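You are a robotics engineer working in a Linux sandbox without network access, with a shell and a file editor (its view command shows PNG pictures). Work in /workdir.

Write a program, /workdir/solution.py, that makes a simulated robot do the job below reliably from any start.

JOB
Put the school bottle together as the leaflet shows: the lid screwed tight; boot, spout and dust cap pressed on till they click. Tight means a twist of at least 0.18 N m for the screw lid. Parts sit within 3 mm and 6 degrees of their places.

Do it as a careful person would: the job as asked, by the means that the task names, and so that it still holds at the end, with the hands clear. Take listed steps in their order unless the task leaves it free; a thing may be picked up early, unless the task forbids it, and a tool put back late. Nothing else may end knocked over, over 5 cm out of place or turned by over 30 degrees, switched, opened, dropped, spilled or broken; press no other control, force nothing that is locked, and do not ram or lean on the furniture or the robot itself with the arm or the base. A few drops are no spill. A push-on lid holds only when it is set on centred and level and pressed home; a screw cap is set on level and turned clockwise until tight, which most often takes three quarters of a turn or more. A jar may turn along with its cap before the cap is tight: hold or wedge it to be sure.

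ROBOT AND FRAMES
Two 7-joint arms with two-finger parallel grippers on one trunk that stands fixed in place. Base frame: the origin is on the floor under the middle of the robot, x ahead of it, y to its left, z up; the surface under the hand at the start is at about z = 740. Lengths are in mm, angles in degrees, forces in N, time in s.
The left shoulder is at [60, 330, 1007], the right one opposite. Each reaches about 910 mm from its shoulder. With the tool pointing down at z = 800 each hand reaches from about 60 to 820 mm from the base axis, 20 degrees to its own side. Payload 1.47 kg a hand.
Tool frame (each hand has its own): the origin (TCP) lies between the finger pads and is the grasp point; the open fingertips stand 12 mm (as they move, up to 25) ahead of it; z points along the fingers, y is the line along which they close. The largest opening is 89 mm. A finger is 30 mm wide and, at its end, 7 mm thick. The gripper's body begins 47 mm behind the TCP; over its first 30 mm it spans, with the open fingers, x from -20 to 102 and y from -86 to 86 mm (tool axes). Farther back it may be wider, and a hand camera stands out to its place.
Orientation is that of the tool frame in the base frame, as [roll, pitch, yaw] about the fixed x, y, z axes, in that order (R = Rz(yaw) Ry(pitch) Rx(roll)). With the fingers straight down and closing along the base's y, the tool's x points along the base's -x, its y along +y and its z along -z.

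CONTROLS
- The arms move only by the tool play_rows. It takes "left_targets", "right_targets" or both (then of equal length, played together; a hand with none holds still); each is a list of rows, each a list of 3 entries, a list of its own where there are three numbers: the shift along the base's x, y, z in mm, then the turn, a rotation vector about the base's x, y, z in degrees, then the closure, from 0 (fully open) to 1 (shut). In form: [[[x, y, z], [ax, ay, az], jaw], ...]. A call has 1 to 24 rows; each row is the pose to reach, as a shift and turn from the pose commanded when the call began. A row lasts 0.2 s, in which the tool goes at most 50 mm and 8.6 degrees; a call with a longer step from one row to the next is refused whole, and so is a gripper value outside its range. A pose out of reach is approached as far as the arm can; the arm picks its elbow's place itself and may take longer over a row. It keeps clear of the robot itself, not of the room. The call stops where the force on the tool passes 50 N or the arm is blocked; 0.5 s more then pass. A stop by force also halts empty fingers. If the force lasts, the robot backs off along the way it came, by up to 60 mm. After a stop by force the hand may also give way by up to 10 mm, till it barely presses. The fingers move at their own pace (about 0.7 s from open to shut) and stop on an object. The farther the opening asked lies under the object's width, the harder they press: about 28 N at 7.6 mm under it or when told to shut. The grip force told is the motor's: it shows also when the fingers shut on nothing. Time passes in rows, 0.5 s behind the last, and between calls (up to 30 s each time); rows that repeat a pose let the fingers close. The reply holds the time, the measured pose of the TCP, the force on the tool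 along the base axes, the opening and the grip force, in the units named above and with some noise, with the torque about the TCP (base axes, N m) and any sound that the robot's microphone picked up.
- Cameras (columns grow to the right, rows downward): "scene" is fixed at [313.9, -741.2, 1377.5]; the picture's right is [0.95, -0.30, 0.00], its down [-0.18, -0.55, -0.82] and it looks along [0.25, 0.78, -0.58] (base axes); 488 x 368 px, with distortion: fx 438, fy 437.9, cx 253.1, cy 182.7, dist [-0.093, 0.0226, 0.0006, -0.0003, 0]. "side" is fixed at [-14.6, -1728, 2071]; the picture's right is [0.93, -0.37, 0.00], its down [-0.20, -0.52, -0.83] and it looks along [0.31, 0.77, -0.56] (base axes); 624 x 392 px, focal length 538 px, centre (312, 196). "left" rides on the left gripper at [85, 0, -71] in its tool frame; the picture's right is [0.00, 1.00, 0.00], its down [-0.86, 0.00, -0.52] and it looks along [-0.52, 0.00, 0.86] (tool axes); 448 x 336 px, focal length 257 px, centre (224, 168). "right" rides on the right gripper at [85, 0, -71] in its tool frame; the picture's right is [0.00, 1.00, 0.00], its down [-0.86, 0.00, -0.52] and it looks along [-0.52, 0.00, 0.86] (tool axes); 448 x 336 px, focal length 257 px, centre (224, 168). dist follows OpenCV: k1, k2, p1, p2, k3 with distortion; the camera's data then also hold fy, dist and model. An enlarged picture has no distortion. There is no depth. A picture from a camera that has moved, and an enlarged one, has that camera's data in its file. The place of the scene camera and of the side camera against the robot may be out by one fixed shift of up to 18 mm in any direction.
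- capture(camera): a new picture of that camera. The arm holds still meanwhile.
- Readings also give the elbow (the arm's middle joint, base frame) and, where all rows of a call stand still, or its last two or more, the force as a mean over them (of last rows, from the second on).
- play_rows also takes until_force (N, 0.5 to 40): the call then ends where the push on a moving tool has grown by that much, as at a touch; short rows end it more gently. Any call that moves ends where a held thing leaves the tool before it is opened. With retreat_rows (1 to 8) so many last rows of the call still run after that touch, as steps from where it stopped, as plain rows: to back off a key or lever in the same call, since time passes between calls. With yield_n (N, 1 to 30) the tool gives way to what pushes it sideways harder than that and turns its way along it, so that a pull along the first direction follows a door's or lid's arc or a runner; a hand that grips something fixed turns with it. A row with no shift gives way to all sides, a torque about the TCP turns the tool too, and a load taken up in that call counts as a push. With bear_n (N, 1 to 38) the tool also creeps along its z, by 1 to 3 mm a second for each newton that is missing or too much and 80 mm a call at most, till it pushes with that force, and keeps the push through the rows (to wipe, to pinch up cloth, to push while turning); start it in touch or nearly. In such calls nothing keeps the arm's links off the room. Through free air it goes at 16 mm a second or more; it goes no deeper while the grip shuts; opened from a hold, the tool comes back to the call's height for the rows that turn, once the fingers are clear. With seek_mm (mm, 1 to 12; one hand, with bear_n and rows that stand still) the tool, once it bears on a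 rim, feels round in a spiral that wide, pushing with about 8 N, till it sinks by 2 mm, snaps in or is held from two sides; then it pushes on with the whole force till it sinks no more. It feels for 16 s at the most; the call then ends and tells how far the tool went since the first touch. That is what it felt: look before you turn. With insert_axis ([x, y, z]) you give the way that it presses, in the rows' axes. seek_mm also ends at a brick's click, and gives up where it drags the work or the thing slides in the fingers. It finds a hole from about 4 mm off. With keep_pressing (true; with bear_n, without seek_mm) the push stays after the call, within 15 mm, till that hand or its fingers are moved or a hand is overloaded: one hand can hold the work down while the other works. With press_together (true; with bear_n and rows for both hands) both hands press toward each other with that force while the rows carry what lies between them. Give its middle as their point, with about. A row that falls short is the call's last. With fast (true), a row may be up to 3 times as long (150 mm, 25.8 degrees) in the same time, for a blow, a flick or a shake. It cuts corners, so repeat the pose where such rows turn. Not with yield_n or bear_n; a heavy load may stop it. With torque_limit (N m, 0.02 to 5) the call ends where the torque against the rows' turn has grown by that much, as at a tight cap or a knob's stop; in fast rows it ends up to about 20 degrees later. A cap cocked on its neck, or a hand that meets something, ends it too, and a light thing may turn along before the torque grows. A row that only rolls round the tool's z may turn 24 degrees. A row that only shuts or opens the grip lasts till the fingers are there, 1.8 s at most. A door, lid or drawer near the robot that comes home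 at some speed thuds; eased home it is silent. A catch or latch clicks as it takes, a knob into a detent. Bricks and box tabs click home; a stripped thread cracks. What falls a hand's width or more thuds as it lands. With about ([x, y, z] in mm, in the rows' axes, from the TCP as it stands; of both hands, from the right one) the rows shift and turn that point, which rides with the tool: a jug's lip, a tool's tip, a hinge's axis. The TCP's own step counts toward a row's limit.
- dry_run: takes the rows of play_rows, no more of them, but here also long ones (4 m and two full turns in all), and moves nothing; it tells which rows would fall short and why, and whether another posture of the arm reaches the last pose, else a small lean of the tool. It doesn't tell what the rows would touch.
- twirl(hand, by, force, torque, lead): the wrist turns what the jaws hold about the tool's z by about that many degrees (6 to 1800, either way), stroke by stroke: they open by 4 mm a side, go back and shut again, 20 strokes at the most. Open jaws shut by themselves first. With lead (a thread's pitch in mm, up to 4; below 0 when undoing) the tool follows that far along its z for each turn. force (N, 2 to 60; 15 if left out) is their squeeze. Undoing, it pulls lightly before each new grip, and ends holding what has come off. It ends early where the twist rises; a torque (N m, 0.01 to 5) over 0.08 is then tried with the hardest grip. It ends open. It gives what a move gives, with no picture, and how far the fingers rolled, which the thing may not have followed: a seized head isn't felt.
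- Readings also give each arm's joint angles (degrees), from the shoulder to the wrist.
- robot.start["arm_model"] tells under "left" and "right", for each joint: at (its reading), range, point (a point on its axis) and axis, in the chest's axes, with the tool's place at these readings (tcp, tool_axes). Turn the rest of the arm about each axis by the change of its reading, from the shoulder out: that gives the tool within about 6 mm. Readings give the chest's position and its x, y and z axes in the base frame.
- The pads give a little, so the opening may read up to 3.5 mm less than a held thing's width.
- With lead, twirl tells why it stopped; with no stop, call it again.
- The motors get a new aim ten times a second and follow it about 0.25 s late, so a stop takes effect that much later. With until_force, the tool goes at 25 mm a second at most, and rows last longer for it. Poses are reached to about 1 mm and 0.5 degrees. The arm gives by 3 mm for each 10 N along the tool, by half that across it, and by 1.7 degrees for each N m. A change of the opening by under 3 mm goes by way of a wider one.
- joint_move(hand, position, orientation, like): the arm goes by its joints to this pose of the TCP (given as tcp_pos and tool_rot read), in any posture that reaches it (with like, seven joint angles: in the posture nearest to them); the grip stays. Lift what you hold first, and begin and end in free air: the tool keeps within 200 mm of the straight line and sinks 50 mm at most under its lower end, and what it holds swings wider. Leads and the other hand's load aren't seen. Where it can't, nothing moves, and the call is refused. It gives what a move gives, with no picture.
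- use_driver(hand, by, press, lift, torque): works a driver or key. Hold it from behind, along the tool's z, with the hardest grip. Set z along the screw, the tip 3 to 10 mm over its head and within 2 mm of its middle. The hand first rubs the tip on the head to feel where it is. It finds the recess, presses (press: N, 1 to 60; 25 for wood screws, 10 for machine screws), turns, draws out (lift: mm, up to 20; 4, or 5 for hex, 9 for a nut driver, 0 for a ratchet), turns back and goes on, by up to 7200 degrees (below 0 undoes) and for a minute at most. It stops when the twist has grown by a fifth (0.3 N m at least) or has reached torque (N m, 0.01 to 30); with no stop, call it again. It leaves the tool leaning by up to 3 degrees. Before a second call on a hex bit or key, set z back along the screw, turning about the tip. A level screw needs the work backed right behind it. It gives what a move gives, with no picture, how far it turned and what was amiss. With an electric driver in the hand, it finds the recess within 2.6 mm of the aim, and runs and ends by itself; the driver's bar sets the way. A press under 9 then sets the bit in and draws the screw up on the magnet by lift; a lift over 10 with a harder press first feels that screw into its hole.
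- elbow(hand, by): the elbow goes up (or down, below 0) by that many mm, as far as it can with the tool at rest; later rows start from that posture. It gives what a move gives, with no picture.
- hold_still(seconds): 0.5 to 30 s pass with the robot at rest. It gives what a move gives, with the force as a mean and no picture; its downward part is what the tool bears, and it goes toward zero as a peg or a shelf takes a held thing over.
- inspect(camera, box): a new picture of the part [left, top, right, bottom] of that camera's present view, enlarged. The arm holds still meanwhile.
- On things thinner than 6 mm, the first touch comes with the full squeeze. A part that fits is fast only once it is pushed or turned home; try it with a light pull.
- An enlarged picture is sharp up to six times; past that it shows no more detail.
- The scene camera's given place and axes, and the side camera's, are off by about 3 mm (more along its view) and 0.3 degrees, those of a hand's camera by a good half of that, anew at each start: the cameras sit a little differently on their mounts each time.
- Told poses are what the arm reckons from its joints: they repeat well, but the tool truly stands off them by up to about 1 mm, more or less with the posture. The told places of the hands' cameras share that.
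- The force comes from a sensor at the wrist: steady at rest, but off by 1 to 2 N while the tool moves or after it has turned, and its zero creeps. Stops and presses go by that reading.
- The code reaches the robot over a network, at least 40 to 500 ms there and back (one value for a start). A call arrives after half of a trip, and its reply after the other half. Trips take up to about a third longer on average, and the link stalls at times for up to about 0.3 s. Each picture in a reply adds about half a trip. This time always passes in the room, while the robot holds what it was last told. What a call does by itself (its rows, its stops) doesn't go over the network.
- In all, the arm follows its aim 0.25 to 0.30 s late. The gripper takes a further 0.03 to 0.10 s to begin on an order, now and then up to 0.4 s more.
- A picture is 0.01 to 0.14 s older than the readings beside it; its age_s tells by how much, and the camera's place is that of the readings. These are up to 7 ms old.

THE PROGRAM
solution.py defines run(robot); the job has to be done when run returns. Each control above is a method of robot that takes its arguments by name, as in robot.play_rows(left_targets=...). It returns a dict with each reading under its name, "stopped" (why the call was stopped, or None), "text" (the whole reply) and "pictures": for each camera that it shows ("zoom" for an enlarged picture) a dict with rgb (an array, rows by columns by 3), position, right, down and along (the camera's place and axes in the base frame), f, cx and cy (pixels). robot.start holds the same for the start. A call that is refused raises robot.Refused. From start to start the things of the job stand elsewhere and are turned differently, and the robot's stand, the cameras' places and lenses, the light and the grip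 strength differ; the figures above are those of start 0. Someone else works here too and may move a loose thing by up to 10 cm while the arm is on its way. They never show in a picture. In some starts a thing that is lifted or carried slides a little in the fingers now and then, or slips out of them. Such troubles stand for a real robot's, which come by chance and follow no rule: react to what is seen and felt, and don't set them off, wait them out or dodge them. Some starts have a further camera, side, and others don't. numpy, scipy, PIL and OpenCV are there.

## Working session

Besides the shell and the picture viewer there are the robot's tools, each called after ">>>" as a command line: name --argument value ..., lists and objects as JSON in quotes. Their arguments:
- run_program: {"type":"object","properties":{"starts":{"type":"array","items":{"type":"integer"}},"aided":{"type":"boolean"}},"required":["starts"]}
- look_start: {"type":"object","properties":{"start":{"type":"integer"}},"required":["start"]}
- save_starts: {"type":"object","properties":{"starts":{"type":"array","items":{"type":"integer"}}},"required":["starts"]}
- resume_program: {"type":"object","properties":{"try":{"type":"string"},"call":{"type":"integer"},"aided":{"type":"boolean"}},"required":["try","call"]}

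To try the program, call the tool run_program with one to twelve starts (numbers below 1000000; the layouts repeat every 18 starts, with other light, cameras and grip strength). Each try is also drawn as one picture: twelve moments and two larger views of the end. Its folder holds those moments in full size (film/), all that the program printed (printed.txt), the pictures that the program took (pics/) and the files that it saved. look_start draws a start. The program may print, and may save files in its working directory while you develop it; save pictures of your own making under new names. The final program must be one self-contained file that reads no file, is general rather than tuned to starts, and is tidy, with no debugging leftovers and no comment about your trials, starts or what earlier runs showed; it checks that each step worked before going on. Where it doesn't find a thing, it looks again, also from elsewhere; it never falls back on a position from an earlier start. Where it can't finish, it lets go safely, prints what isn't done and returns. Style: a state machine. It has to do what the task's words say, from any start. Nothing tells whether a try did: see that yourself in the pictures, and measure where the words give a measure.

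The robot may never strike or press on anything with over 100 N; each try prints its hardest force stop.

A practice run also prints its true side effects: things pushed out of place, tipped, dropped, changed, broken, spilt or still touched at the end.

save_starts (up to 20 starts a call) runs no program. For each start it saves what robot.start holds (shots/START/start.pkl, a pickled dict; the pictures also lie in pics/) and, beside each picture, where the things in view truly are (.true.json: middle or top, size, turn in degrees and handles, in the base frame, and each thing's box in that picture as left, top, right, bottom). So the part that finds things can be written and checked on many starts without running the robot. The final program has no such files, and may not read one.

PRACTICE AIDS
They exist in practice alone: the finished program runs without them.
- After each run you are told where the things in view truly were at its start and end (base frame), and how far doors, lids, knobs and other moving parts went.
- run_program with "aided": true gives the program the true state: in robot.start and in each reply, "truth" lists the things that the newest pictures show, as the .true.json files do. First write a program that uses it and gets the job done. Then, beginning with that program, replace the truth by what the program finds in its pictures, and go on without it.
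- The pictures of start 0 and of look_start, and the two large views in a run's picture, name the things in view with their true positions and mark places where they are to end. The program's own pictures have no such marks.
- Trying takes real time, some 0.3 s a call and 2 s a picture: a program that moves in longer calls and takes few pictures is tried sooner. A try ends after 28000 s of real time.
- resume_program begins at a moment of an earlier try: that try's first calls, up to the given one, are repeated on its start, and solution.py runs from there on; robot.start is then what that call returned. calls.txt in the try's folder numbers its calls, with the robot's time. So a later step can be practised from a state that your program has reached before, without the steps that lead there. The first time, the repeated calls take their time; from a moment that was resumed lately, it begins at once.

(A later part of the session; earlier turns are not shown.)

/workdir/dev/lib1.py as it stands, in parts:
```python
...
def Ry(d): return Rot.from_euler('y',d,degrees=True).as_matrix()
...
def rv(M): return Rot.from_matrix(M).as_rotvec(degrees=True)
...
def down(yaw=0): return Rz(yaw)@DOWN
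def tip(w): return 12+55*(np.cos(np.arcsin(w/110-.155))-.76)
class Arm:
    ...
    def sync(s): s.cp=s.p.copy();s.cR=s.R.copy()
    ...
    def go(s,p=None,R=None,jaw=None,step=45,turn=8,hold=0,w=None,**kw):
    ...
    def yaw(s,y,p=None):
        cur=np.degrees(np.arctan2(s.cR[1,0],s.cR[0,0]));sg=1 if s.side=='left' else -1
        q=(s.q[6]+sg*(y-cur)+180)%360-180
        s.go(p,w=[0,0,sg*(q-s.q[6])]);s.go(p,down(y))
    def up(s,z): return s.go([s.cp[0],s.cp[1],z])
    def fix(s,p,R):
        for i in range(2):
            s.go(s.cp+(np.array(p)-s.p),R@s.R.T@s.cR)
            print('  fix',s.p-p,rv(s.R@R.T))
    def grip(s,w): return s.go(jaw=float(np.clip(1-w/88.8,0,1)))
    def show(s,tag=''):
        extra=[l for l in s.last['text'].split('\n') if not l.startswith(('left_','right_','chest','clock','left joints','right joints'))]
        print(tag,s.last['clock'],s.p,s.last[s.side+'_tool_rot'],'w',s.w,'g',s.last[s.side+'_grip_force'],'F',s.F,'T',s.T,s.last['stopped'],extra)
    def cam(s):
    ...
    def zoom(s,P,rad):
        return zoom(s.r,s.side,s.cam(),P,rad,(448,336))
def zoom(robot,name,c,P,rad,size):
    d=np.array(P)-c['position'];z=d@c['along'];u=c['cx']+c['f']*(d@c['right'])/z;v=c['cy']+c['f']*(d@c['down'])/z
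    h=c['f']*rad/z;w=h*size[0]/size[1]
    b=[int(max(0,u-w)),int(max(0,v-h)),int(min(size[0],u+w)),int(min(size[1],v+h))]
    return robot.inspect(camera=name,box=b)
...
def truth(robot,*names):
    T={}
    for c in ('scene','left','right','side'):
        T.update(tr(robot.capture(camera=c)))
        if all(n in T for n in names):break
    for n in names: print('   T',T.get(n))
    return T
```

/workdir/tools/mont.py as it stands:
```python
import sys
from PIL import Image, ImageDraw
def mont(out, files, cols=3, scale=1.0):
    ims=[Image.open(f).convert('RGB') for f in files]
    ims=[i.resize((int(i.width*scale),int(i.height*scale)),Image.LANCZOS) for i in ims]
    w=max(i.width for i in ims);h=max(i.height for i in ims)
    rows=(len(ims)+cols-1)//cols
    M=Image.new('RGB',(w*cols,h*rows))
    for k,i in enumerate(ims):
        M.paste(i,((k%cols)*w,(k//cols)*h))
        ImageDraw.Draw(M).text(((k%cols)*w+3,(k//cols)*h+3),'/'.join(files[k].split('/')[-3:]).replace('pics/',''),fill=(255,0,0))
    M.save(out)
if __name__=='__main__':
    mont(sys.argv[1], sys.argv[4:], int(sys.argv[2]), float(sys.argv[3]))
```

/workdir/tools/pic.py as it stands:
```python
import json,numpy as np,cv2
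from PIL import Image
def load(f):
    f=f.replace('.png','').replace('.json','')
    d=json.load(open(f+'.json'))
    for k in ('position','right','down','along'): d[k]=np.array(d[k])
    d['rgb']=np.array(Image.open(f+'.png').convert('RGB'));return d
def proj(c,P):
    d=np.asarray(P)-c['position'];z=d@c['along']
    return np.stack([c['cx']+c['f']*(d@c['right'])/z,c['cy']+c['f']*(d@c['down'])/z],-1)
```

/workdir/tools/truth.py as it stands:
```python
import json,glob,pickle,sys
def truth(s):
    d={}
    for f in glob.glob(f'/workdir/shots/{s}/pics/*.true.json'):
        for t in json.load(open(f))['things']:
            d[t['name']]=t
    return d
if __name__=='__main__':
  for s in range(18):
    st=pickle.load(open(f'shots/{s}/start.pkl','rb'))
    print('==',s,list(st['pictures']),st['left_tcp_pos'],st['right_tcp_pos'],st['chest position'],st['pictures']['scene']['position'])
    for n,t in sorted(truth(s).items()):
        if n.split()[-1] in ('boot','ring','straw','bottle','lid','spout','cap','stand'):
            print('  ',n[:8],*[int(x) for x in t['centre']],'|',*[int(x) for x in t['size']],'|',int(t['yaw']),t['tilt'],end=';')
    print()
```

View /workdir/view/a.png

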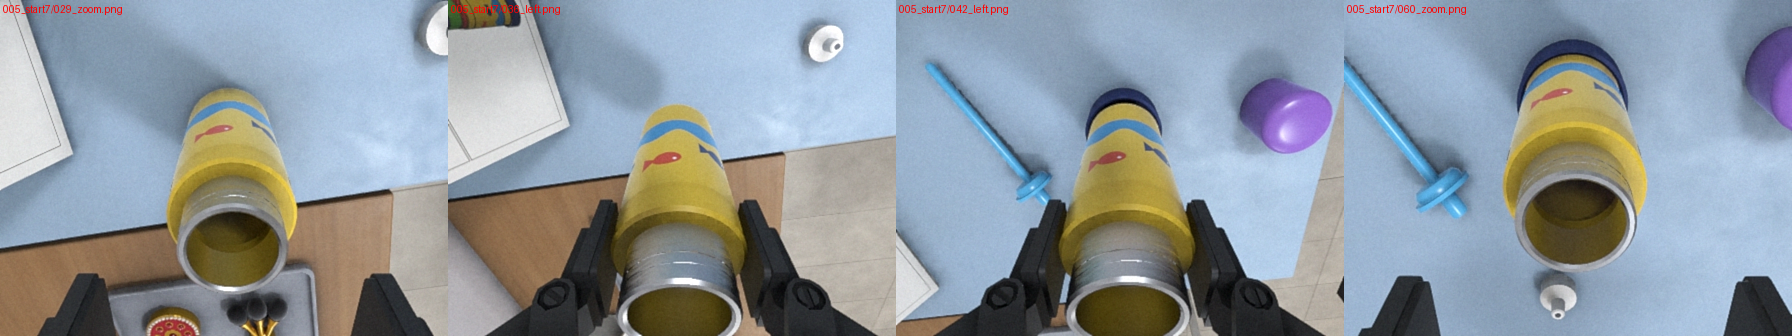

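```bash
cd /workdir; tail -2 runs/005_start7/calls.txt; sed -i "s/s.last\['stopped'\],extra)/[e[:90] for e in extra if e.startswith('stopped')],[e for e in extra if not e.startswith('stopped')])/" dev/lib1.py
sed -i "s/for n in names: print('   T',T.get(n))/for n in names: print('   T',n,*[T[n][k] for k in ('centre','yaw','tilt','foot_top_z') if n in T])/" dev/lib1.py
cat > dev/e3.py <<'E'
def run(robot):
    L=Arm(robot,'left');R=Arm(robot,'right');S=np.array([493.2,41.3])
    def at(xy,z): return [xy[0],xy[1],z]
    c=[447.9,-108.5]
    R.yaw(80,at(c,1000));R.grip(70);R.up(840);R.zoom(at(c,762),60);z=757.5+tip(54);R.up(z);R.grip(0);R.show('grip')
    R.up(950);R.show();R.zoom(at(c,930),60);truth(robot,'carry ring')
    R.go(at(S,950));R.up(z+138);R.show('above');R.go(at(S,z+105),step=2,until_force=3);R.show('touch');R.grip(66);R.up(960);R.zoom(at(S,880),60);truth(robot,'carry ring','school bottle')
    h=np.radians(126);e=np.radians(7);a=np.array([np.cos(h)*np.cos(e),np.sin(h)*np.cos(e),np.sin(e)]);c=np.array([608,33,753.])
    g=c+74*a
    R.yaw(36,at(g,960));R.up(900);R.zoom(c+50*a,35);R.zoom(c,80);R.up(960)
    R.yaw(126,at(g,960));R.grip(28)
    robot.capture(camera='scene')
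    R.yaw(-54,at(g,960))
    Rg=down(-54)@Ry(-7);print(Rg[:,0],a)
    p=g-Rg[:,2]*15
    R.go(at(p,960),Rg);R.go(p+[0,0,30]);R.zoom(g,50);R.go(p,step=5,until_force=4);R.show();R.grip(0);R.show('grip');R.zoom(g,50);R.up(1000);R.show();robot.capture(camera='right');truth(robot,'drinking straw')
    R.go([500,-100,1080],down(-54));R.yaw(-90)
    Rv=np.array([[0,0,-1.],[-1,0,0],[0,1,0]]).T
    R.go([500,-100,1080],Rv);R.show('horizontal');print(R.q)
    R.go([S[0],S[1]-15,1060]);R.show();print(R.q);truth(robot,'drinking straw');robot.capture(camera='right');robot.capture(camera='side')
    R.go([S[0],S[1]-15,930],step=5,until_force=4);R.show();robot.capture(camera='right');R.go([S[0],S[1]-15,900],step=2,until_force=3);R.show();print(R.q);robot.capture(camera='side');robot.capture(camera='right');truth(robot,'drinking straw')
    R.grip(25);R.go(R.cp+[0,-10,40]);R.go([450,-100,1050]);R.go(None,down(-90));truth(robot,'drinking straw','school bottle')
    c=[523,-116]
    R.yaw(-6,at(c,1000));R.grip(55);R.up(830);R.zoom(at(c,762),30);z=757.5+tip(38);R.up(z);R.grip(0);R.show('grip')
    R.up(960);R.show();R.zoom(at(c,940),30);truth(robot,'sealing ring')
    R.go(at(S,960));R.show('above');R.go(at(S,z+130),step=2,until_force=3);R.show('touch');R.grip(50);R.up(980);R.zoom(at(S,890),40);truth(robot,'sealing ring','school bottle')
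E
cat dev/lib1.py dev/e3.py > solution.py
```

```text
53 55.5 s capture
54 57.6 s play_rows
```

>>> resume_program --try "005_start7" --call 54 --aided true

```text
start 7: the program ran to its end; ended at 145 s after 75 calls; force stops 0; side effects: none; picture: runs/006_start7/film.png
truly, at the start (base frame, mm): bottle boot middle [492.0, 42.0, 753.0], turned 83.0 degrees; carry ring middle [434.0, -107.0, 762.0], turned 174.0 degrees; drinking straw middle [608.0, 33.0, 753.0], turned -144.0 degrees; sealing ring middle [523.0, -116.0, 760.0], turned 84.0 degrees; school bottle middle [671.0, 237.0, 813.0], turned 154.0 degrees; screw lid middle [682.0, -73.0, 761.0], turned -71.0 degrees; drinking spout middle [531.0, 197.0, 755.0], turned 2.0 degrees; dust cap middle [361.0, 50.0, 764.0], turned -52.0 degrees; drying stand middle [518.0, -115.0, 770.0], turned -96.0 degrees
truly, at the end (base frame, mm): bottle boot middle [444.0, 59.0, 772.0], turned 71.0 degrees; carry ring middle [462.0, -13.0, 744.0], turned -60.0 degrees; drinking straw middle [618.0, 37.0, 753.0], turned -12.0 degrees; sealing ring middle [596.0, -5.0, 769.0], turned 62.0 degrees; school bottle middle [382.0, 79.0, 770.0], turned 50.0 degrees; screw lid middle [700.0, -81.0, 761.0], turned -76.0 degrees; drinking spout middle [531.0, 197.0, 755.0], turned 2.0 degrees; dust cap middle [317.0, 26.0, 764.0], turned -33.0 degrees; drying stand middle [590.0, -4.0, 778.0], turned -114.0 degrees; bottle leaflet middle [866.0, 19.0, 873.0], turned -93.0 degrees; plait tassel middle [673.0, 422.0, 754.0], turned -90.0 degrees; moon ornament middle [666.0, 500.0, 750.0], turned -90.0 degrees; jewellery tray middle [713.0, 455.0, 745.0], turned -90.0 degrees
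[] []
 68.2 [ 447.  -109.3  948.9] [-179.7, 0.1, 80.1] w 38.1 g 27.3 F [-2.4  2.8 -1.5] T [-0.42 -0.23  0.  ] [] []
   T carry ring [425.0, -107.0, 920.0] 176.0 22 [901.0, 940.0]
above 70.5 [495.6  44.2 937. ] [179.4, -0.8, 80.0] w 37.5 g 26.5 F [-6.6  0.3 25.1] T [-0.47 -0.16 -0.01] [] []
touch 71.7 [497.5  44.7 942.3] [178.8, -1.2, 79.9] w 27.3 g 4.7 F [-0.2 -1.4  6.1] T [-0.01 -0.04  0.02] ['stopped in row 3 (right hand): the force on the tool changed by as much as was asked; the '] []
   T carry ring [462.0, -13.0, 744.0] -60.0 0 [740.0, 748.0]
   T school bottle [382.0, 79.0, 770.0] 50.0 92 [736.0, 803.0]
[ 0.58 -0.8  -0.12] [-0.58  0.8   0.12]
 94.5 [565.   91.  771.4] [-179.3, 7.3, -53.7] w 28.5 g 0.1 F [-0.5  0.1 -0.2] T [-0.02 -0.04  0.  ] [] []
grip 95.7 [564.9  91.  771.2] [-179.3, 7.3, -53.7] w 0.0 g 19.9 F [-0.1  0.1 -0.3] T [ 0.   -0.01  0.  ] [] []
 97.5 [564.2  90.8 994.4] [-179.2, 7.3, -53.7] w 0.0 g 20.1 F [0.3 0.  0.1] T [0.   0.06 0.  ] [] []
   T drinking straw [618.0, 37.0, 753.0] -12.0 83 [720.0, 786.0]
horizontal 106.0 [ 499.3 -100.3 1075.2] [-18.7, 89.7, 70.5] w 0.0 g 20.3 F [-0.5 -3.3 -1. ] T [ 0.2  -0.01 -0.05] [] []
[25.2, 4.6, -28.5, 127.8, 90.3, 93.5, 48.0]
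 107.2 [ 492.    25.7 1054.8] [-0.8, 89.6, 88.7] w 0.0 g 20.6 F [-0.3 -3.1 -0.9] T [ 0.14  0.   -0.06] [] []
[40.3, 8.7, -25.3, 126.3, 104.0, 81.7, 45.2]
   T drinking straw [618.0, 37.0, 753.0] -12.0 83 [720.0, 786.0]
 113.8 [491.7  26.  924.1] [2.0, 89.6, 91.4] w 0.0 g 20.1 F [-0.3  0.2  0.1] T [-0.03 -0.01 -0.04] [] []
 117.5 [492.3  26.3 894.4] [2.1, 89.6, 91.5] w 0.0 g 19.5 F [ 0.1 -0.1  0.1] T [-0.01  0.    0.  ] [] []
[36.0, 31.9, -22.3, 124.5, 110.8, 92.9, 27.8]
   T drinking straw [618.0, 37.0, 753.0] -12.0 83 [720.0, 786.0]
   T drinking straw [618.0, 37.0, 753.0] -12.0 83 [720.0, 786.0]
   T school bottle [382.0, 79.0, 770.0] 50.0 92 [736.0, 803.0]
grip 132.4 [ 521.3 -116.5  776.1] [-179.5, 0.5, -6.0] w 0.0 g 21.1 F [0.  3.5 1.1] T [-0.54  0.01 -0.01] [] []
 133.9 [ 521.7 -116.1  953.3] [-179.5, 0.4, -6.0] w 0.0 g 21.2 F [0.  3.4 0.3] T [-0.51  0.02  0.  ] [] []
   T sealing ring [596.0, -5.0, 769.0] 62.0 11 [763.0, 775.0]
above 135.4 [492.6  40.9 954.5] [-179.6, 0.4, -5.9] w 0.0 g 21.4 F [0.2 3.  1.2] T [-0.47  0.03  0.  ] [] []
touch 141.6 [492.1  40.6 906. ] [-179.4, 0.4, -5.8] w 0.0 g 21.5 F [-0.2 -0.1  0. ] T [ 0.01 -0.03  0.  ] [] []
   T sealing ring [596.0, -5.0, 769.0] 62.0 11 [763.0, 775.0]
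   T school bottle [382.0, 79.0, 770.0] 50.0 92 [736.0, 803.0]
```

```bash
cd /workdir; head -3 runs/006_start7/printed.txt; python3 tools/mont.py view/a.png 4 1.0 $(ls runs/006_start7/pics/*.png | grep -v 000_ | grep -E 'zoom|side|scene' | tail -n +1 | head -40 | awk -F/ '$4>"062"' | head -8)
```

```text
grip 66.7 [ 449.2 -108.1  785.2] [-180.0, 0.0, 80.1] w 38.1 g 27.4 F [-3.8  0.6 12.5] T [-0.49 -0.27 -0.05] [] []
 68.2 [ 447.  -109.3  948.9] [-179.7, 0.1, 80.1] w 38.1 g 27.3 F [-2.4  2.8 -1.5] T [-0.42 -0.23  0.  ] [] []
   T carry ring [425.0, -107.0, 920.0] 176.0 22 [901.0, 940.0]
```

View /workdir/view/a.png

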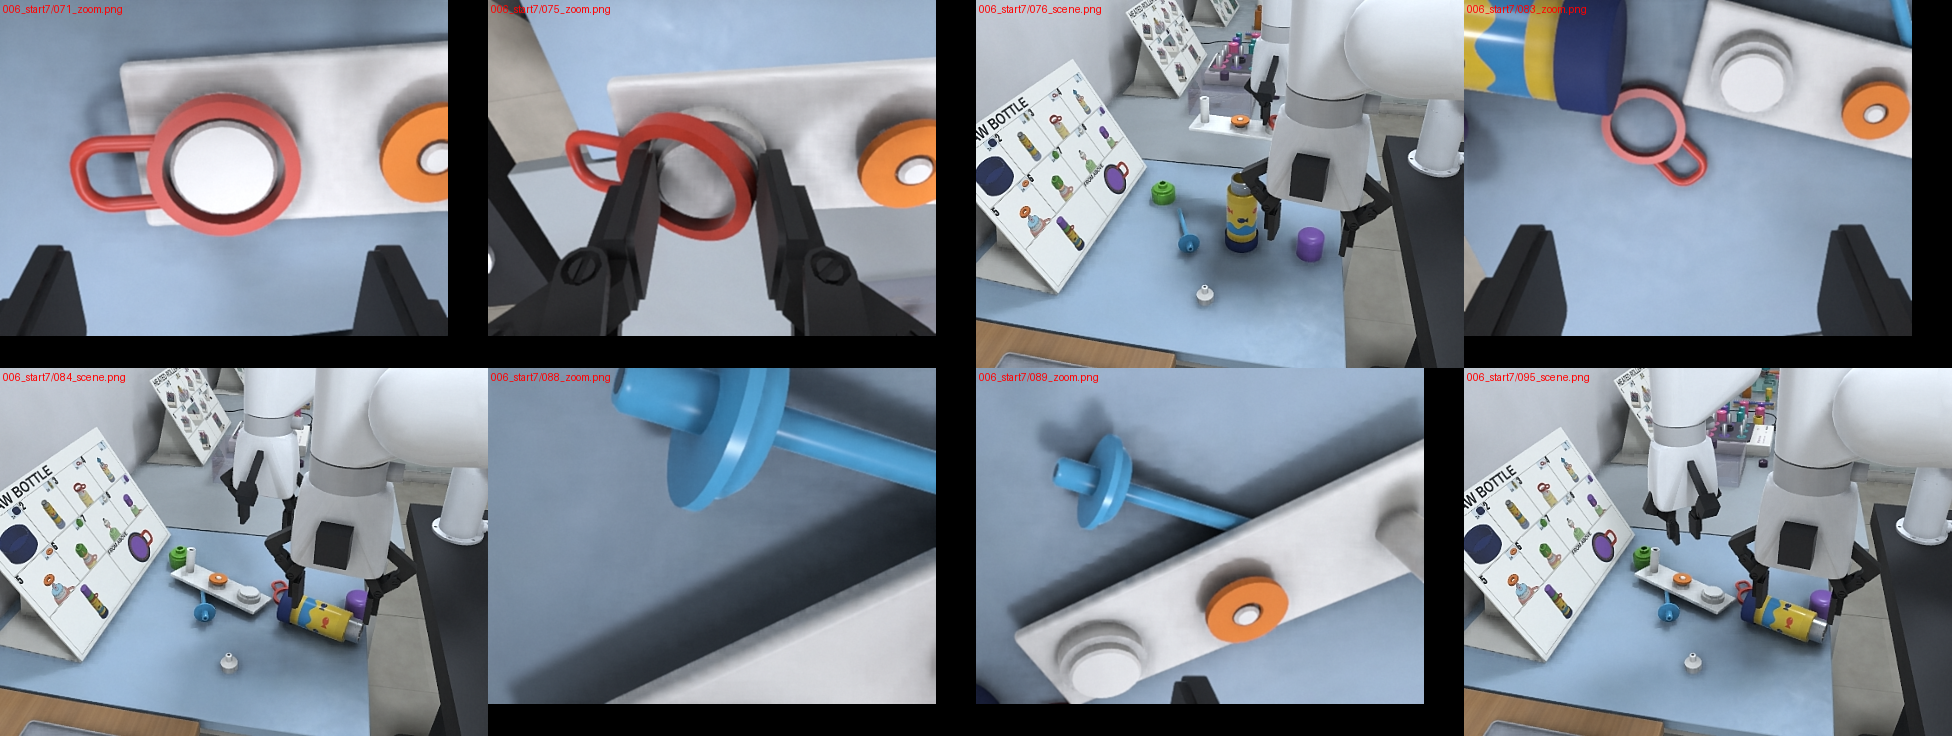

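```bash
cd /workdir; sed -i 's/R.yaw(80,at(c,1000))/R.yaw(-6,at(c,1000))/' dev/e3.py; cat dev/lib1.py dev/e3.py > solution.py
cat > tools/pics.sh <<'E'
#!/bin/bash
# pics.sh run from to pattern cols scale
cd /workdir; d=$(ls -d runs/$1* | head -1)
python3 tools/mont.py view/a.png ${5:-4} ${6:-1.0} $(ls $d/pics/*.png | grep -E "${4:-.}" | awk -F/ -v a=$2 -v b=$3 '{n=$4+0; if(n>=a&&n<=b)print}')
E
chmod +x tools/pics.sh
```

```text
(no output)
```

>>> resume_program --try "005_start7" --call 54 --aided true

```text
start 7: the program ran to its end; ended at 149 s after 74 calls; force stops 0; side effects: none; picture: runs/007_start7/film.png
truly, at the start (base frame, mm): bottle boot middle [492.0, 42.0, 753.0], turned 83.0 degrees; carry ring middle [434.0, -107.0, 762.0], turned 174.0 degrees; drinking straw middle [608.0, 33.0, 753.0], turned -144.0 degrees; sealing ring middle [523.0, -116.0, 760.0], turned 84.0 degrees; school bottle middle [671.0, 237.0, 813.0], turned 154.0 degrees; screw lid middle [682.0, -73.0, 761.0], turned -71.0 degrees; drinking spout middle [531.0, 197.0, 755.0], turned 2.0 degrees; dust cap middle [361.0, 50.0, 764.0], turned -52.0 degrees; drying stand middle [518.0, -115.0, 770.0], turned -96.0 degrees
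truly, at the end (base frame, mm): bottle boot middle [493.0, 41.0, 753.0], turned 84.0 degrees; carry ring middle [481.0, 47.0, 871.0], turned 158.0 degrees; drinking straw middle [645.0, 54.0, 753.0], turned 166.0 degrees; sealing ring middle [493.0, 41.0, 893.0], turned 84.0 degrees; school bottle middle [493.0, 41.0, 818.0], turned 157.0 degrees; screw lid middle [682.0, -73.0, 761.0], turned -71.0 degrees; drinking spout middle [531.0, 197.0, 755.0], turned 2.0 degrees; dust cap middle [361.0, 50.0, 764.0], turned -52.0 degrees; drying stand middle [517.0, -116.0, 770.0], turned -96.0 degrees; bottle leaflet middle [866.0, 19.0, 873.0], turned -93.0 degrees; plait tassel middle [673.0, 422.0, 754.0], turned -90.0 degrees; moon ornament middle [666.0, 500.0, 750.0], turned -90.0 degrees; jewellery tray middle [713.0, 455.0, 745.0], turned -90.0 degrees
4  0.  ] [] []
touch 76.9 [493.   41.7 888.6] [-180.0, 0.0, -5.9] w 53.6 g 26.9 F [-0.1  0.   0.6] T [ 0.   -0.01  0.  ] ['stopped in row 17 (right hand): the force on the tool changed by as much as was asked; the'] []
   T carry ring [480.0, 45.0, 871.0] 167.0 0 [867.0, 875.0]
   T school bottle [493.0, 41.0, 818.0] 157.0 0 [745.0, 891.0]
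[ 0.58 -0.8  -0.12] [-0.58  0.8   0.12]
 99.5 [565.1  92.1 789.4] [-179.9, 6.9, -54.3] w 27.6 g 0.3 F [0.7 0.1 0.4] T [0.   0.06 0.  ] ['stopped in row 6 (right hand): the force on the tool changed by as much as was asked; the '] []
grip 101.4 [565.4  89.7 788.9] [-179.9, 7.0, -54.3] w 0.0 g 22.7 F [-0.3  0.1 -0.1] T [-0.02 -0.04  0.  ] [] []
 103.2 [565.5  89.9 999.8] [-179.8, 6.9, -54.3] w 0.0 g 22.6 F [-0.2  0.1  0.4] T [-0.02 -0.02  0.  ] [] []
   T drinking straw [645.0, 54.0, 753.0] 166.0 83 [717.0, 790.0]
horizontal 112.0 [ 501.2 -101.8 1079.8] [-85.5, 89.9, 4.4] w 0.0 g 22.7 F [-0.4 -2.9 -0.8] T [ 0.12 -0.01 -0.05] [] []
[6.8, 4.3, -9.9, 126.6, 88.7, 92.7, 48.8]
 113.1 [ 494.4   24.8 1059.2] [-92.5, 89.9, -2.5] w 0.0 g 22.8 F [-0.3 -3.1 -0.9] T [ 0.14 -0.01 -0.06] [] []
[16.2, 8.0, -0.4, 125.2, 100.9, 78.6, 45.6]
   T drinking straw [645.0, 54.0, 753.0] 166.0 83 [717.0, 790.0]
 119.8 [493.8  24.9 929.3] [-98.1, 89.9, -8.2] w 0.0 g 23.1 F [-0.1  0.1 -0.2] T [ 0.03 -0.01 -0.01] [] []
 123.3 [493.7  24.9 905.9] [-108.9, 89.9, -18.9] w 0.0 g 21.9 F [-0.1 -0.3  1. ] T [-0.03  0.01  0.01] ['stopped in row 15 (right hand): the force on the tool changed by as much as was asked; the'] []
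[14.8, 28.3, 0.4, 123.8, 103.3, 82.8, 26.8]
   T drinking straw [645.0, 54.0, 753.0] 166.0 83 [717.0, 790.0]
   T drinking straw [645.0, 54.0, 753.0] 166.0 83 [717.0, 790.0]
   T school bottle [493.0, 41.0, 818.0] 157.0 0 [745.0, 891.0]
grip 138.4 [ 523.3 -116.3  781.2] [179.9, 0.3, -6.0] w 38.1 g 28.2 F [0.  3.2 1. ] T [-0.48  0.    0.  ] [] []
 139.8 [ 523.3 -116.5  959.5] [179.9, 0.4, -6.0] w 38.1 g 28.3 F [0.1 3.2 0.1] T [-0.5   0.03  0.  ] [] []
   T sealing ring [523.0, -116.0, 940.0] 84.0 1 [937.0, 942.0]
above 141.5 [492.8  41.1 959.8] [179.9, 0.3, -6.0] w 38.1 g 27.9 F [0.  3.  0.8] T [-0.45  0.01 -0.01] [] []
touch 147.2 [493.7  41.1 914.9] [179.8, 0.3, -6.0] w 38.1 g 28.2 F [0.  0.3 0.7] T [-0.06  0.02  0.01] ['stopped in row 24 (right hand): the force on the tool changed by as much as was asked; the'] []
   T sealing ring [493.0, 41.0, 893.0] 84.0 0 [891.0, 896.0]
   T school bottle [493.0, 41.0, 818.0] 157.0 0 [745.0, 891.0]
```

```bash
cd /workdir; tools/pics.sh 007 70 128 'zoom|side' 4 0.8
```

```text
(no output)
```

View /workdir/view/a.png

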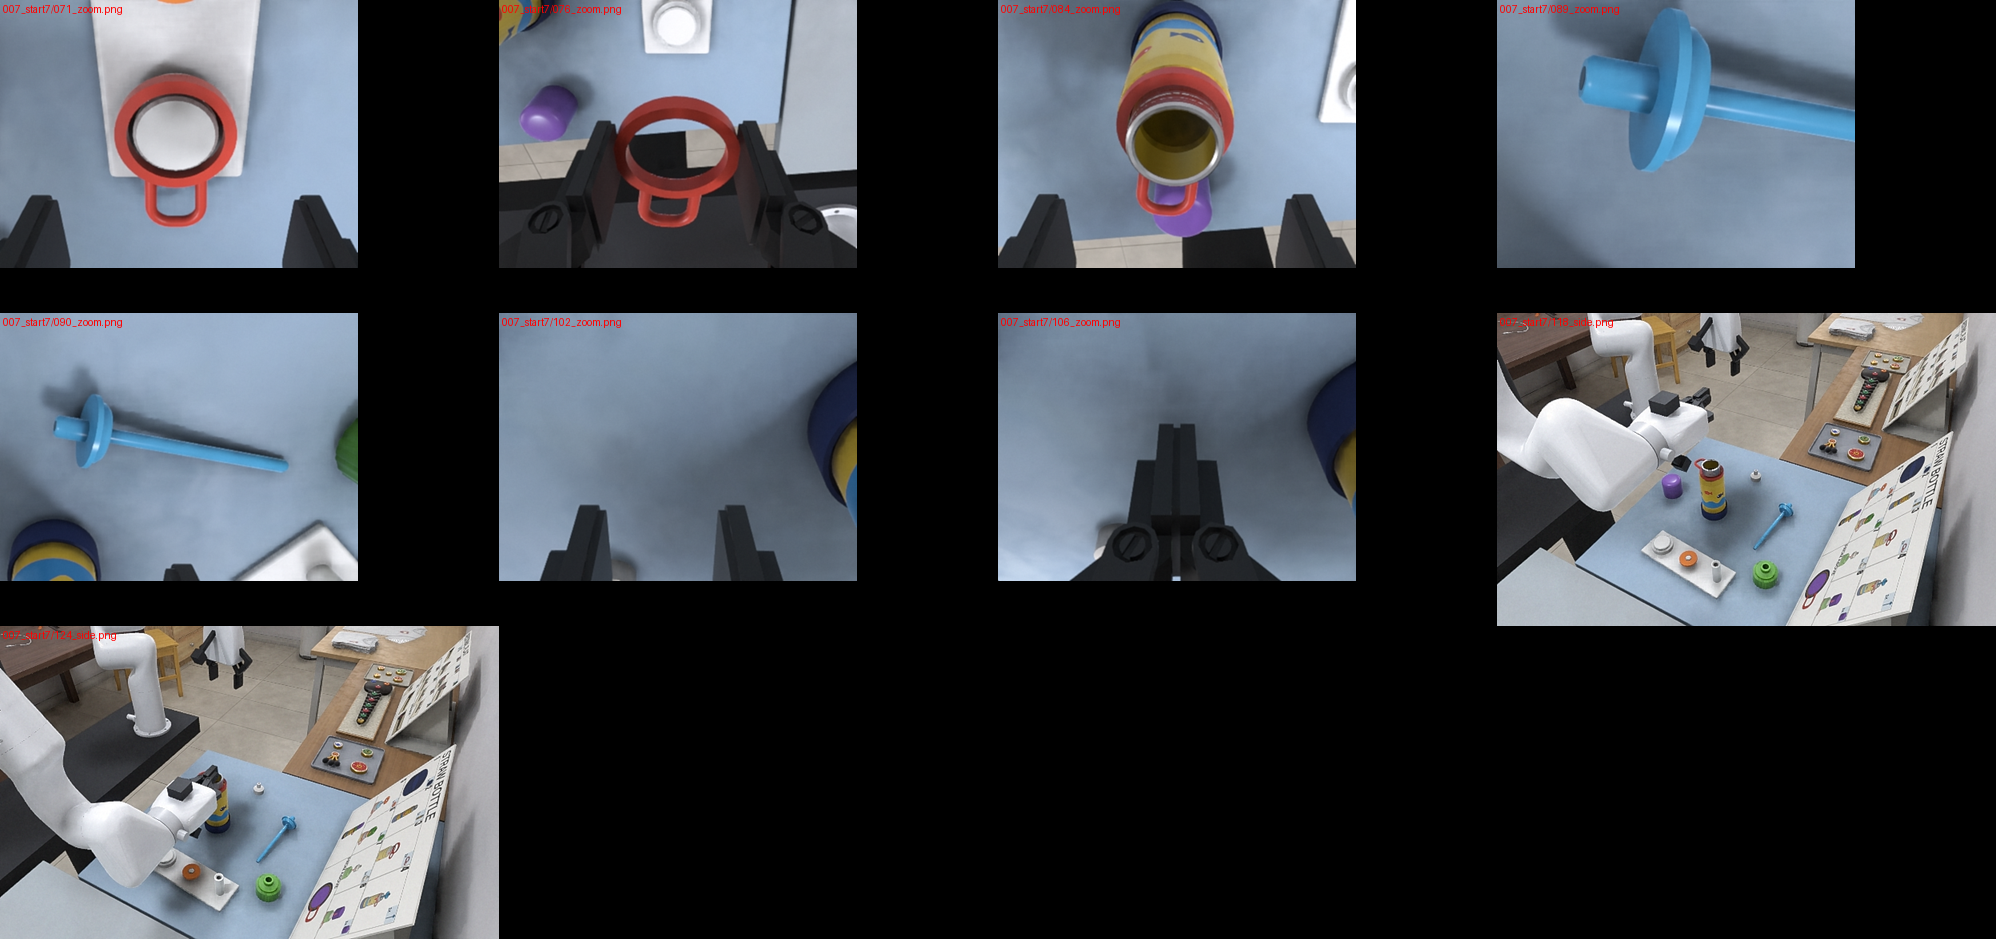

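```bash
cd /workdir; python3 - <<'E'
import sys,glob;sys.path.insert(0,'tools')
from pic import *
for f in sorted(glob.glob('runs/007_start7/pics/*scene.png')):
    c=load(f);rgb=c['rgb'].astype(float)
    m=((rgb[...,2]-rgb[...,0])/(rgb[...,2]+5)>.45)&(rgb[...,1]>.6*rgb[...,2])&(rgb[...,2]>70)
    v,u=np.nonzero(m);d=c['along']+np.outer((u+.5-c['cx'])/c['f'],c['right'])+np.outer((v+.5-c['cy'])/c['f'],c['down']);P=c['position']+d*((753-c['position'][2])/d[:,2])[:,None]
    P=P[np.hypot(P[:,0]-630,P[:,1]-45)<95,:2];w,V=np.linalg.eigh(np.cov(P.T));print(f[-14:],P.mean(0).round(),np.degrees(np.arctan2(V[1,1],V[0,1])).round())
E
grep -n "" runs/007_start7/calls.txt | sed -n '104,114p'
```

```text
/077_scene.png [598.  55.] 114.0
/085_scene.png [599.  54.] 114.0
/096_scene.png [599.  54.] 114.0
/109_scene.png [656.  71.] 76.0
/116_scene.png [656.  71.] 76.0
/126_scene.png [656.  71.] 76.0
/131_scene.png [656.  71.] 76.0
/142_scene.png [656.  72.] 77.0
/149_scene.png [656.  71.] 76.0
104:104 123.3 s play_rows
105:105 123.4 s capture
106:106 123.5 s capture
107:107 123.6 s capture
108:108 124.6 s play_rows
109:109 125.3 s play_rows
110:110 126.7 s play_rows
111:111 129.7 s play_rows
112:112 129.8 s capture
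113:113 132.7 s play_rows
114:114 133.5 s play_rows
```

```bash
cd /workdir; python3 -c "import matplotlib" ; cat > tools/colstat.py <<'E'
import sys,pickle;sys.path.insert(0,'/workdir/tools')
from pic import *
from truth import truth
def projd(c,P):
    d=np.asarray(P,float)-c['position'];z=d@c['along'];x=d@c['right']/z;y=d@c['down']/z
    if 'dist' in c:
        k=c['dist'];r2=x*x+y*y;g=1+k[0]*r2+k[1]*r2*r2;x=x*g;y=y*g
    return np.stack([c['cx']+c['f']*x,c['cy']+c['f']*y],-1)
N=900
out={k:np.full((N,N,3),255,np.uint8) for k in ('scene','hand')}
for s in range(36):
    st=pickle.load(open(f'shots/{s}/start.pkl','rb'));line=[]
    for cam in ('scene','left','right'):
        c=st['pictures'][cam];im=cv2.GaussianBlur(c['rgb'].astype(np.float32),(0,0),.8);L=np.log(im+8)
        U=np.stack([L[...,0]-L[...,1],L[...,2]-L[...,1]],-1)
        g=np.mgrid[440:720:5,-200:160:5].reshape(2,-1).T;uv=projd(c,np.c_[g,np.full(len(g),740)]).astype(int)
        ok=(uv>=0).all(1)&(uv[:,0]<im.shape[1])&(uv[:,1]<im.shape[0]);uv=uv[ok]
        t=np.median(U[uv[:,1],uv[:,0]],0);line+=[t.round(2),int(np.median(im[uv[:,1],uv[:,0],1]))]
        for th in json.load(open(f'shots/{s}/pics/000_{cam}.true.json'))['things']:
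            if th['name'].split()[-1] not in ('boot','ring','straw','bottle','lid','spout','cap'):continue
            b=th['box'];p=(U[b[1]:b[3]:2,b[0]:b[2]:2]-t).reshape(-1,2);col=im[b[1]:b[3]:2,b[0]:b[2]:2].reshape(-1,3)
            q=np.clip((p*[200,-200]+[N/2,300]).astype(int),0,N-1);out['scene' if cam=='scene' else 'hand'][q[:,1],q[:,0]]=col
    if s<10:print(s,*line, st['pictures']['scene'].get('model'), 'dist' in st['pictures']['left'])
for o in out.values():
    for k in np.arange(-3,3.1,.5):
        cv2.line(o,(int(N/2+200*k),0),(int(N/2+200*k),N),(0,0,0) if k==0 else (190,190,190));cv2.line(o,(0,int(300-200*k)),(N,int(300-200*k)),(0,0,0) if k==0 else (190,190,190))
Image.fromarray(np.hstack(list(out.values()))[50:850]).save('view/a.png')
E
python3 tools/colstat.py
```

```text
Traceback (most recent call last):
  File "<string>", line 1, in <module>
    import matplotlib
ModuleNotFoundError: No module named 'matplotlib'
Traceback (most recent call last):
  File "/workdir/tools/colstat.py", line 21, in <module>
    b=th['box'];p=(U[b[1]:b[3]:2,b[0]:b[2]:2]-t).reshape(-1,2);col=im[b[1]:b[3]:2,b[0]:b[2]:2].reshape(-1,3)
      ~~^^^^^^^
KeyError: 'box'
```

View /workdir/view/a.png

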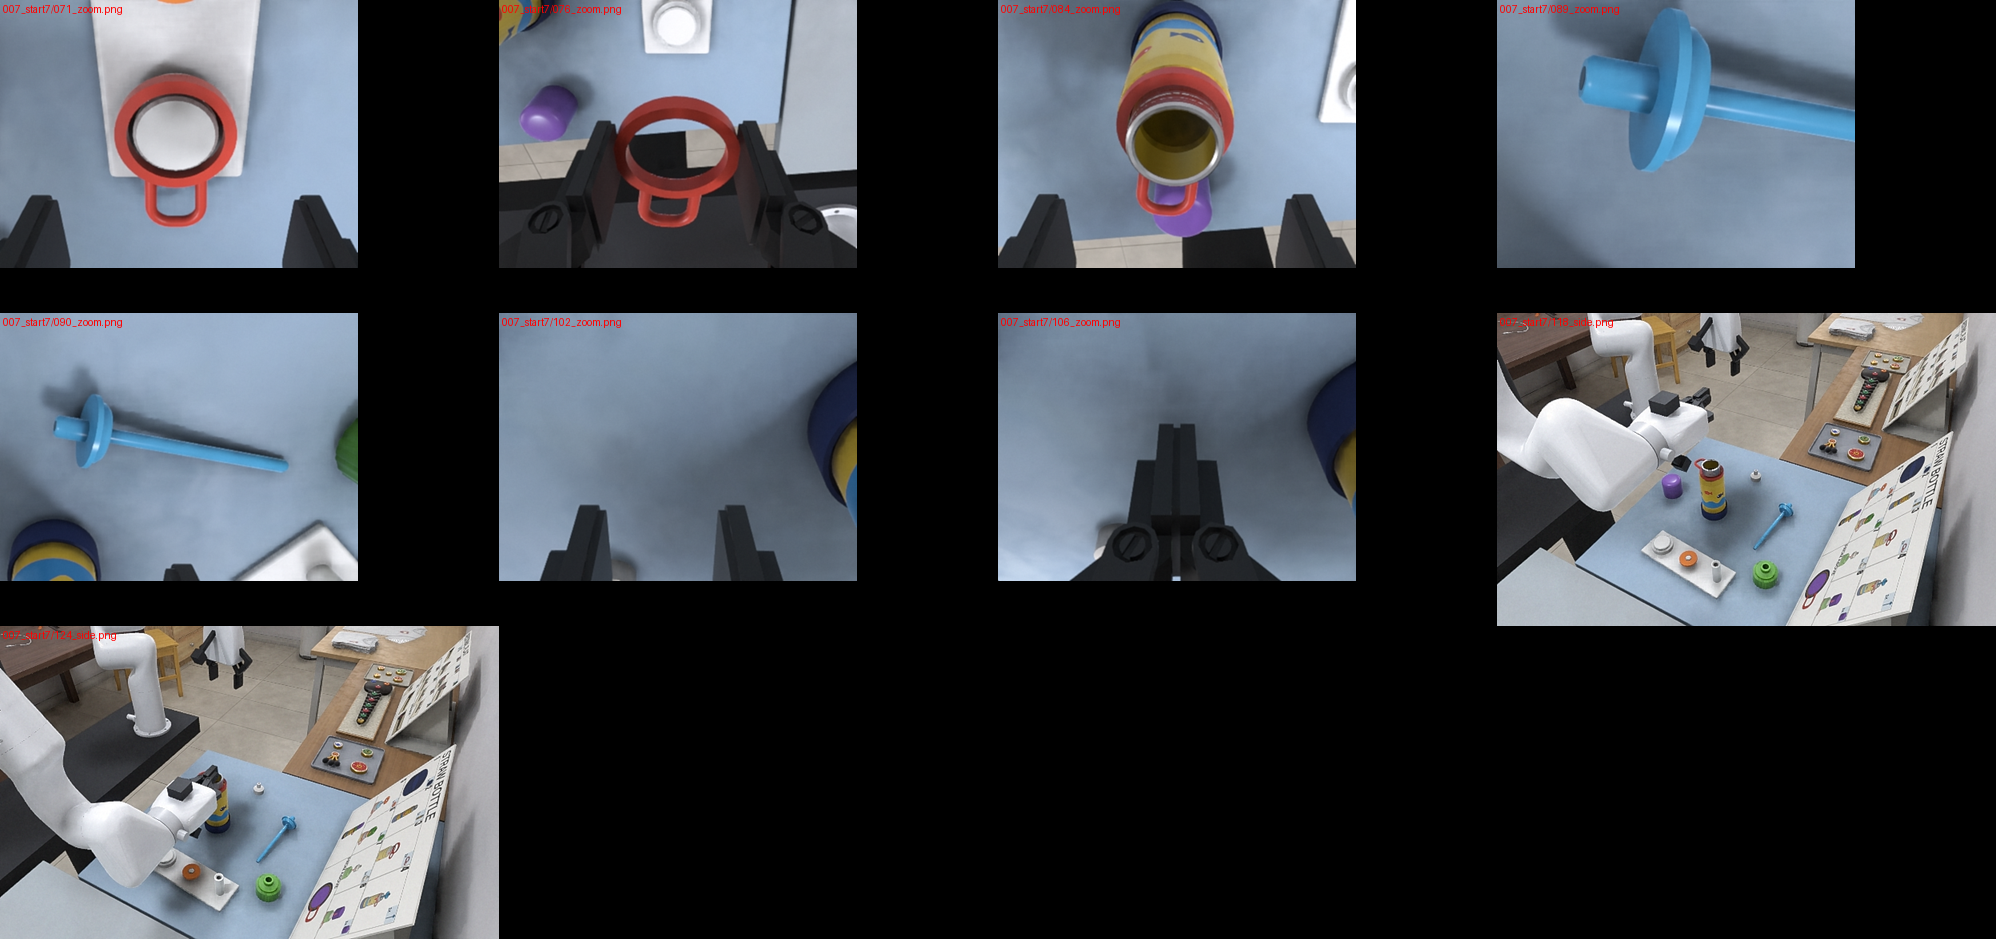

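```bash
cd /workdir; sed -i "s/'spout','cap'):continue/'spout','cap') or 'box' not in th:continue/; s/\[50:850\]).save/[50:850]).resize((1350,600)).save/" tools/colstat.py; python3 tools/colstat.py
```

```text
0 [-0.21  0.13] 146 [-0.14  0.11] 170 [-0.16  0.11] 151 radial False
1 [-0.08  0.02] 162 [-0.09  0.02] 138 [-0.08  0.02] 131 radial False
2 [-0.11  0.11] 138 [-0.11  0.11] 158 [-0.17  0.14] 128 radial False
3 [-0.11  0.09] 116 [-0.07  0.06] 149 [-0.12  0.12] 135 radial False
4 [-0.04  0.05] 116 [-0.09  0.06] 169 [-0.06  0.06] 138 radial False
5 [-0.1   0.05] 176 [-0.08  0.05] 135 [-0.09  0.09] 165 radial False
6 [-0.09  0.06] 134 [-0.06  0.05] 125 [-0.04  0.06] 162 radial False
7 [-0.17  0.14] 151 [-0.14  0.12] 150 [-0.13  0.13] 145 radial False
8 [-0.15  0.11] 139 [-0.11  0.08] 134 [-0.1   0.09] 128 radial False
9 [-0.1   0.08] 166 [-0.09  0.08] 156 [-0.1   0.08] 140 radial False
```

View /workdir/view/a.png

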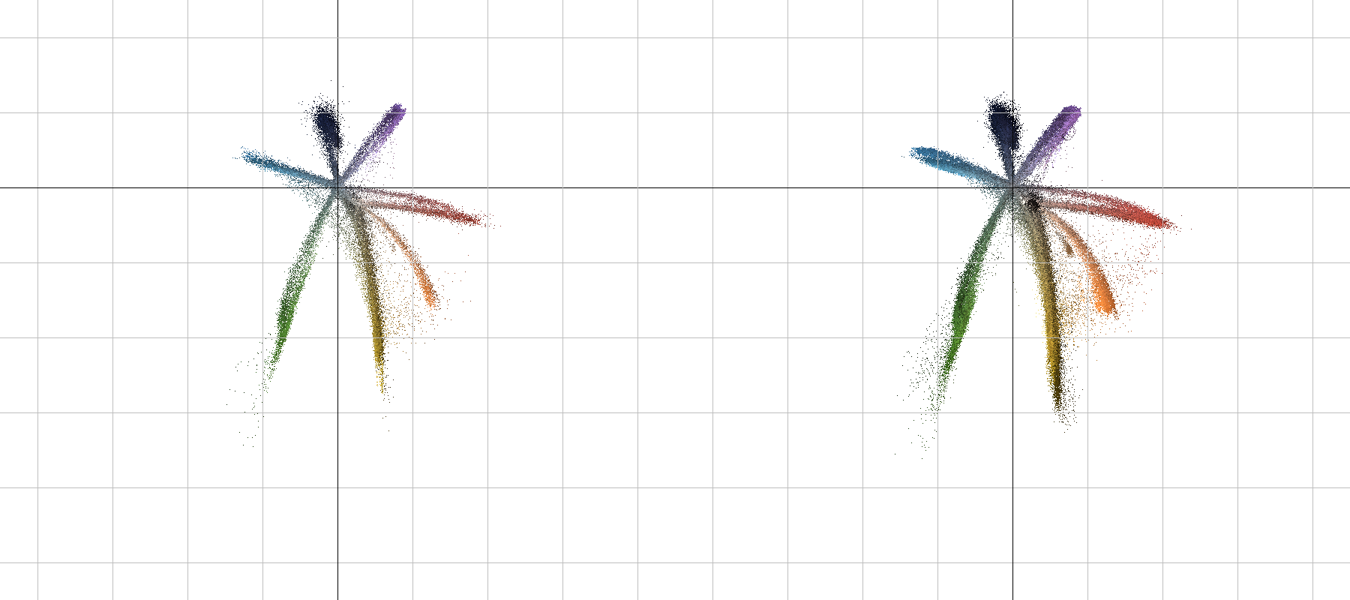

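```bash
cd /workdir; cat > dev/e4.py <<'E'
def run(robot):
    L=Arm(robot,'left');R=Arm(robot,'right');S=np.array([493.2,41.3])
    def at(xy,z): return [xy[0],xy[1],z]
    R.go([400,-300,1050])
    h=np.radians(76);e=np.radians(7);a=np.array([np.cos(h)*np.cos(e),np.sin(h)*np.cos(e),np.sin(e)]);c=np.array([645,54,753.])
    g=c+76*a
    L.up(1040);L.yaw(76,at(g,1040));L.grip(28)
    Rg=down(76)@Ry(7);print(Rg[:,0],a)
    p=g-Rg[:,2]*15
    L.go(p-Rg[:,2]*50,Rg);L.zoom(g,50);L.go(p,step=5,until_force=4);L.show();L.grip(0);L.show('grip');L.zoom(g,50);L.up(1040);L.show();robot.capture(camera='left');truth(robot,'drinking straw')
    L.go([550,150,1080],down(90))
    Rv=np.array([[0,0,1.],[-1,0,0],[0,-1,0]]).T
    print(robot.dry_run(left_targets=[[[0,0,0],list(rv(Rv@L.cR.T)),1]])['text'])
    L.yaw(-90);L.go(None,Rv);L.show('horizontal');print(L.q)
    L.sync();L.go([S[0],S[1]+15,1060]);L.show();print(L.q);truth(robot,'drinking straw');robot.capture(camera='left')
    L.go([S[0],S[1]+15,935],step=5,until_force=4);L.show();robot.capture(camera='left');L.go([S[0],S[1]+15,900],step=2,until_force=3);L.show();print(L.q);robot.capture(camera='side');truth(robot,'drinking straw')
    L.grip(25);L.go(L.cp+[0,10,40]);L.sync();L.go([500,150,1050]);L.go(None,down(-90));L.go([400,300,1050]);truth(robot,'drinking straw','school bottle')
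    c=[523,-116]
    R.yaw(-6,at(c,1000));R.grip(55);R.up(830);z=757.5+tip(38);R.up(z);R.grip(0);R.show('grip')
    R.up(960);R.show();R.zoom(at(c,940),30)
    R.go(at(S,960));R.go(at(S,z+130),step=2,until_force=3);R.show('touch');R.grip(50);R.up(980);R.sync();R.zoom(at(S,890),40);truth(robot,'sealing ring','school bottle')
    c=[682,-73]
    R.yaw(130,at(c,1000));R.grip(70);R.up(840);R.zoom(at(c,762),40);z=746+tip(52);R.up(z);R.grip(0);R.show('grip');R.up(980);R.zoom(at(c,970),40);truth(robot,'screw lid')
    R.go(at(S,980));R.up(945);R.fix(at(S,945),down(130));R.go(at(S,890),step=2,until_force=4);R.show('touch');truth(robot,'screw lid','school bottle')
E
cat dev/lib1.py dev/e4.py > solution.py
```

```text
(no output)
```

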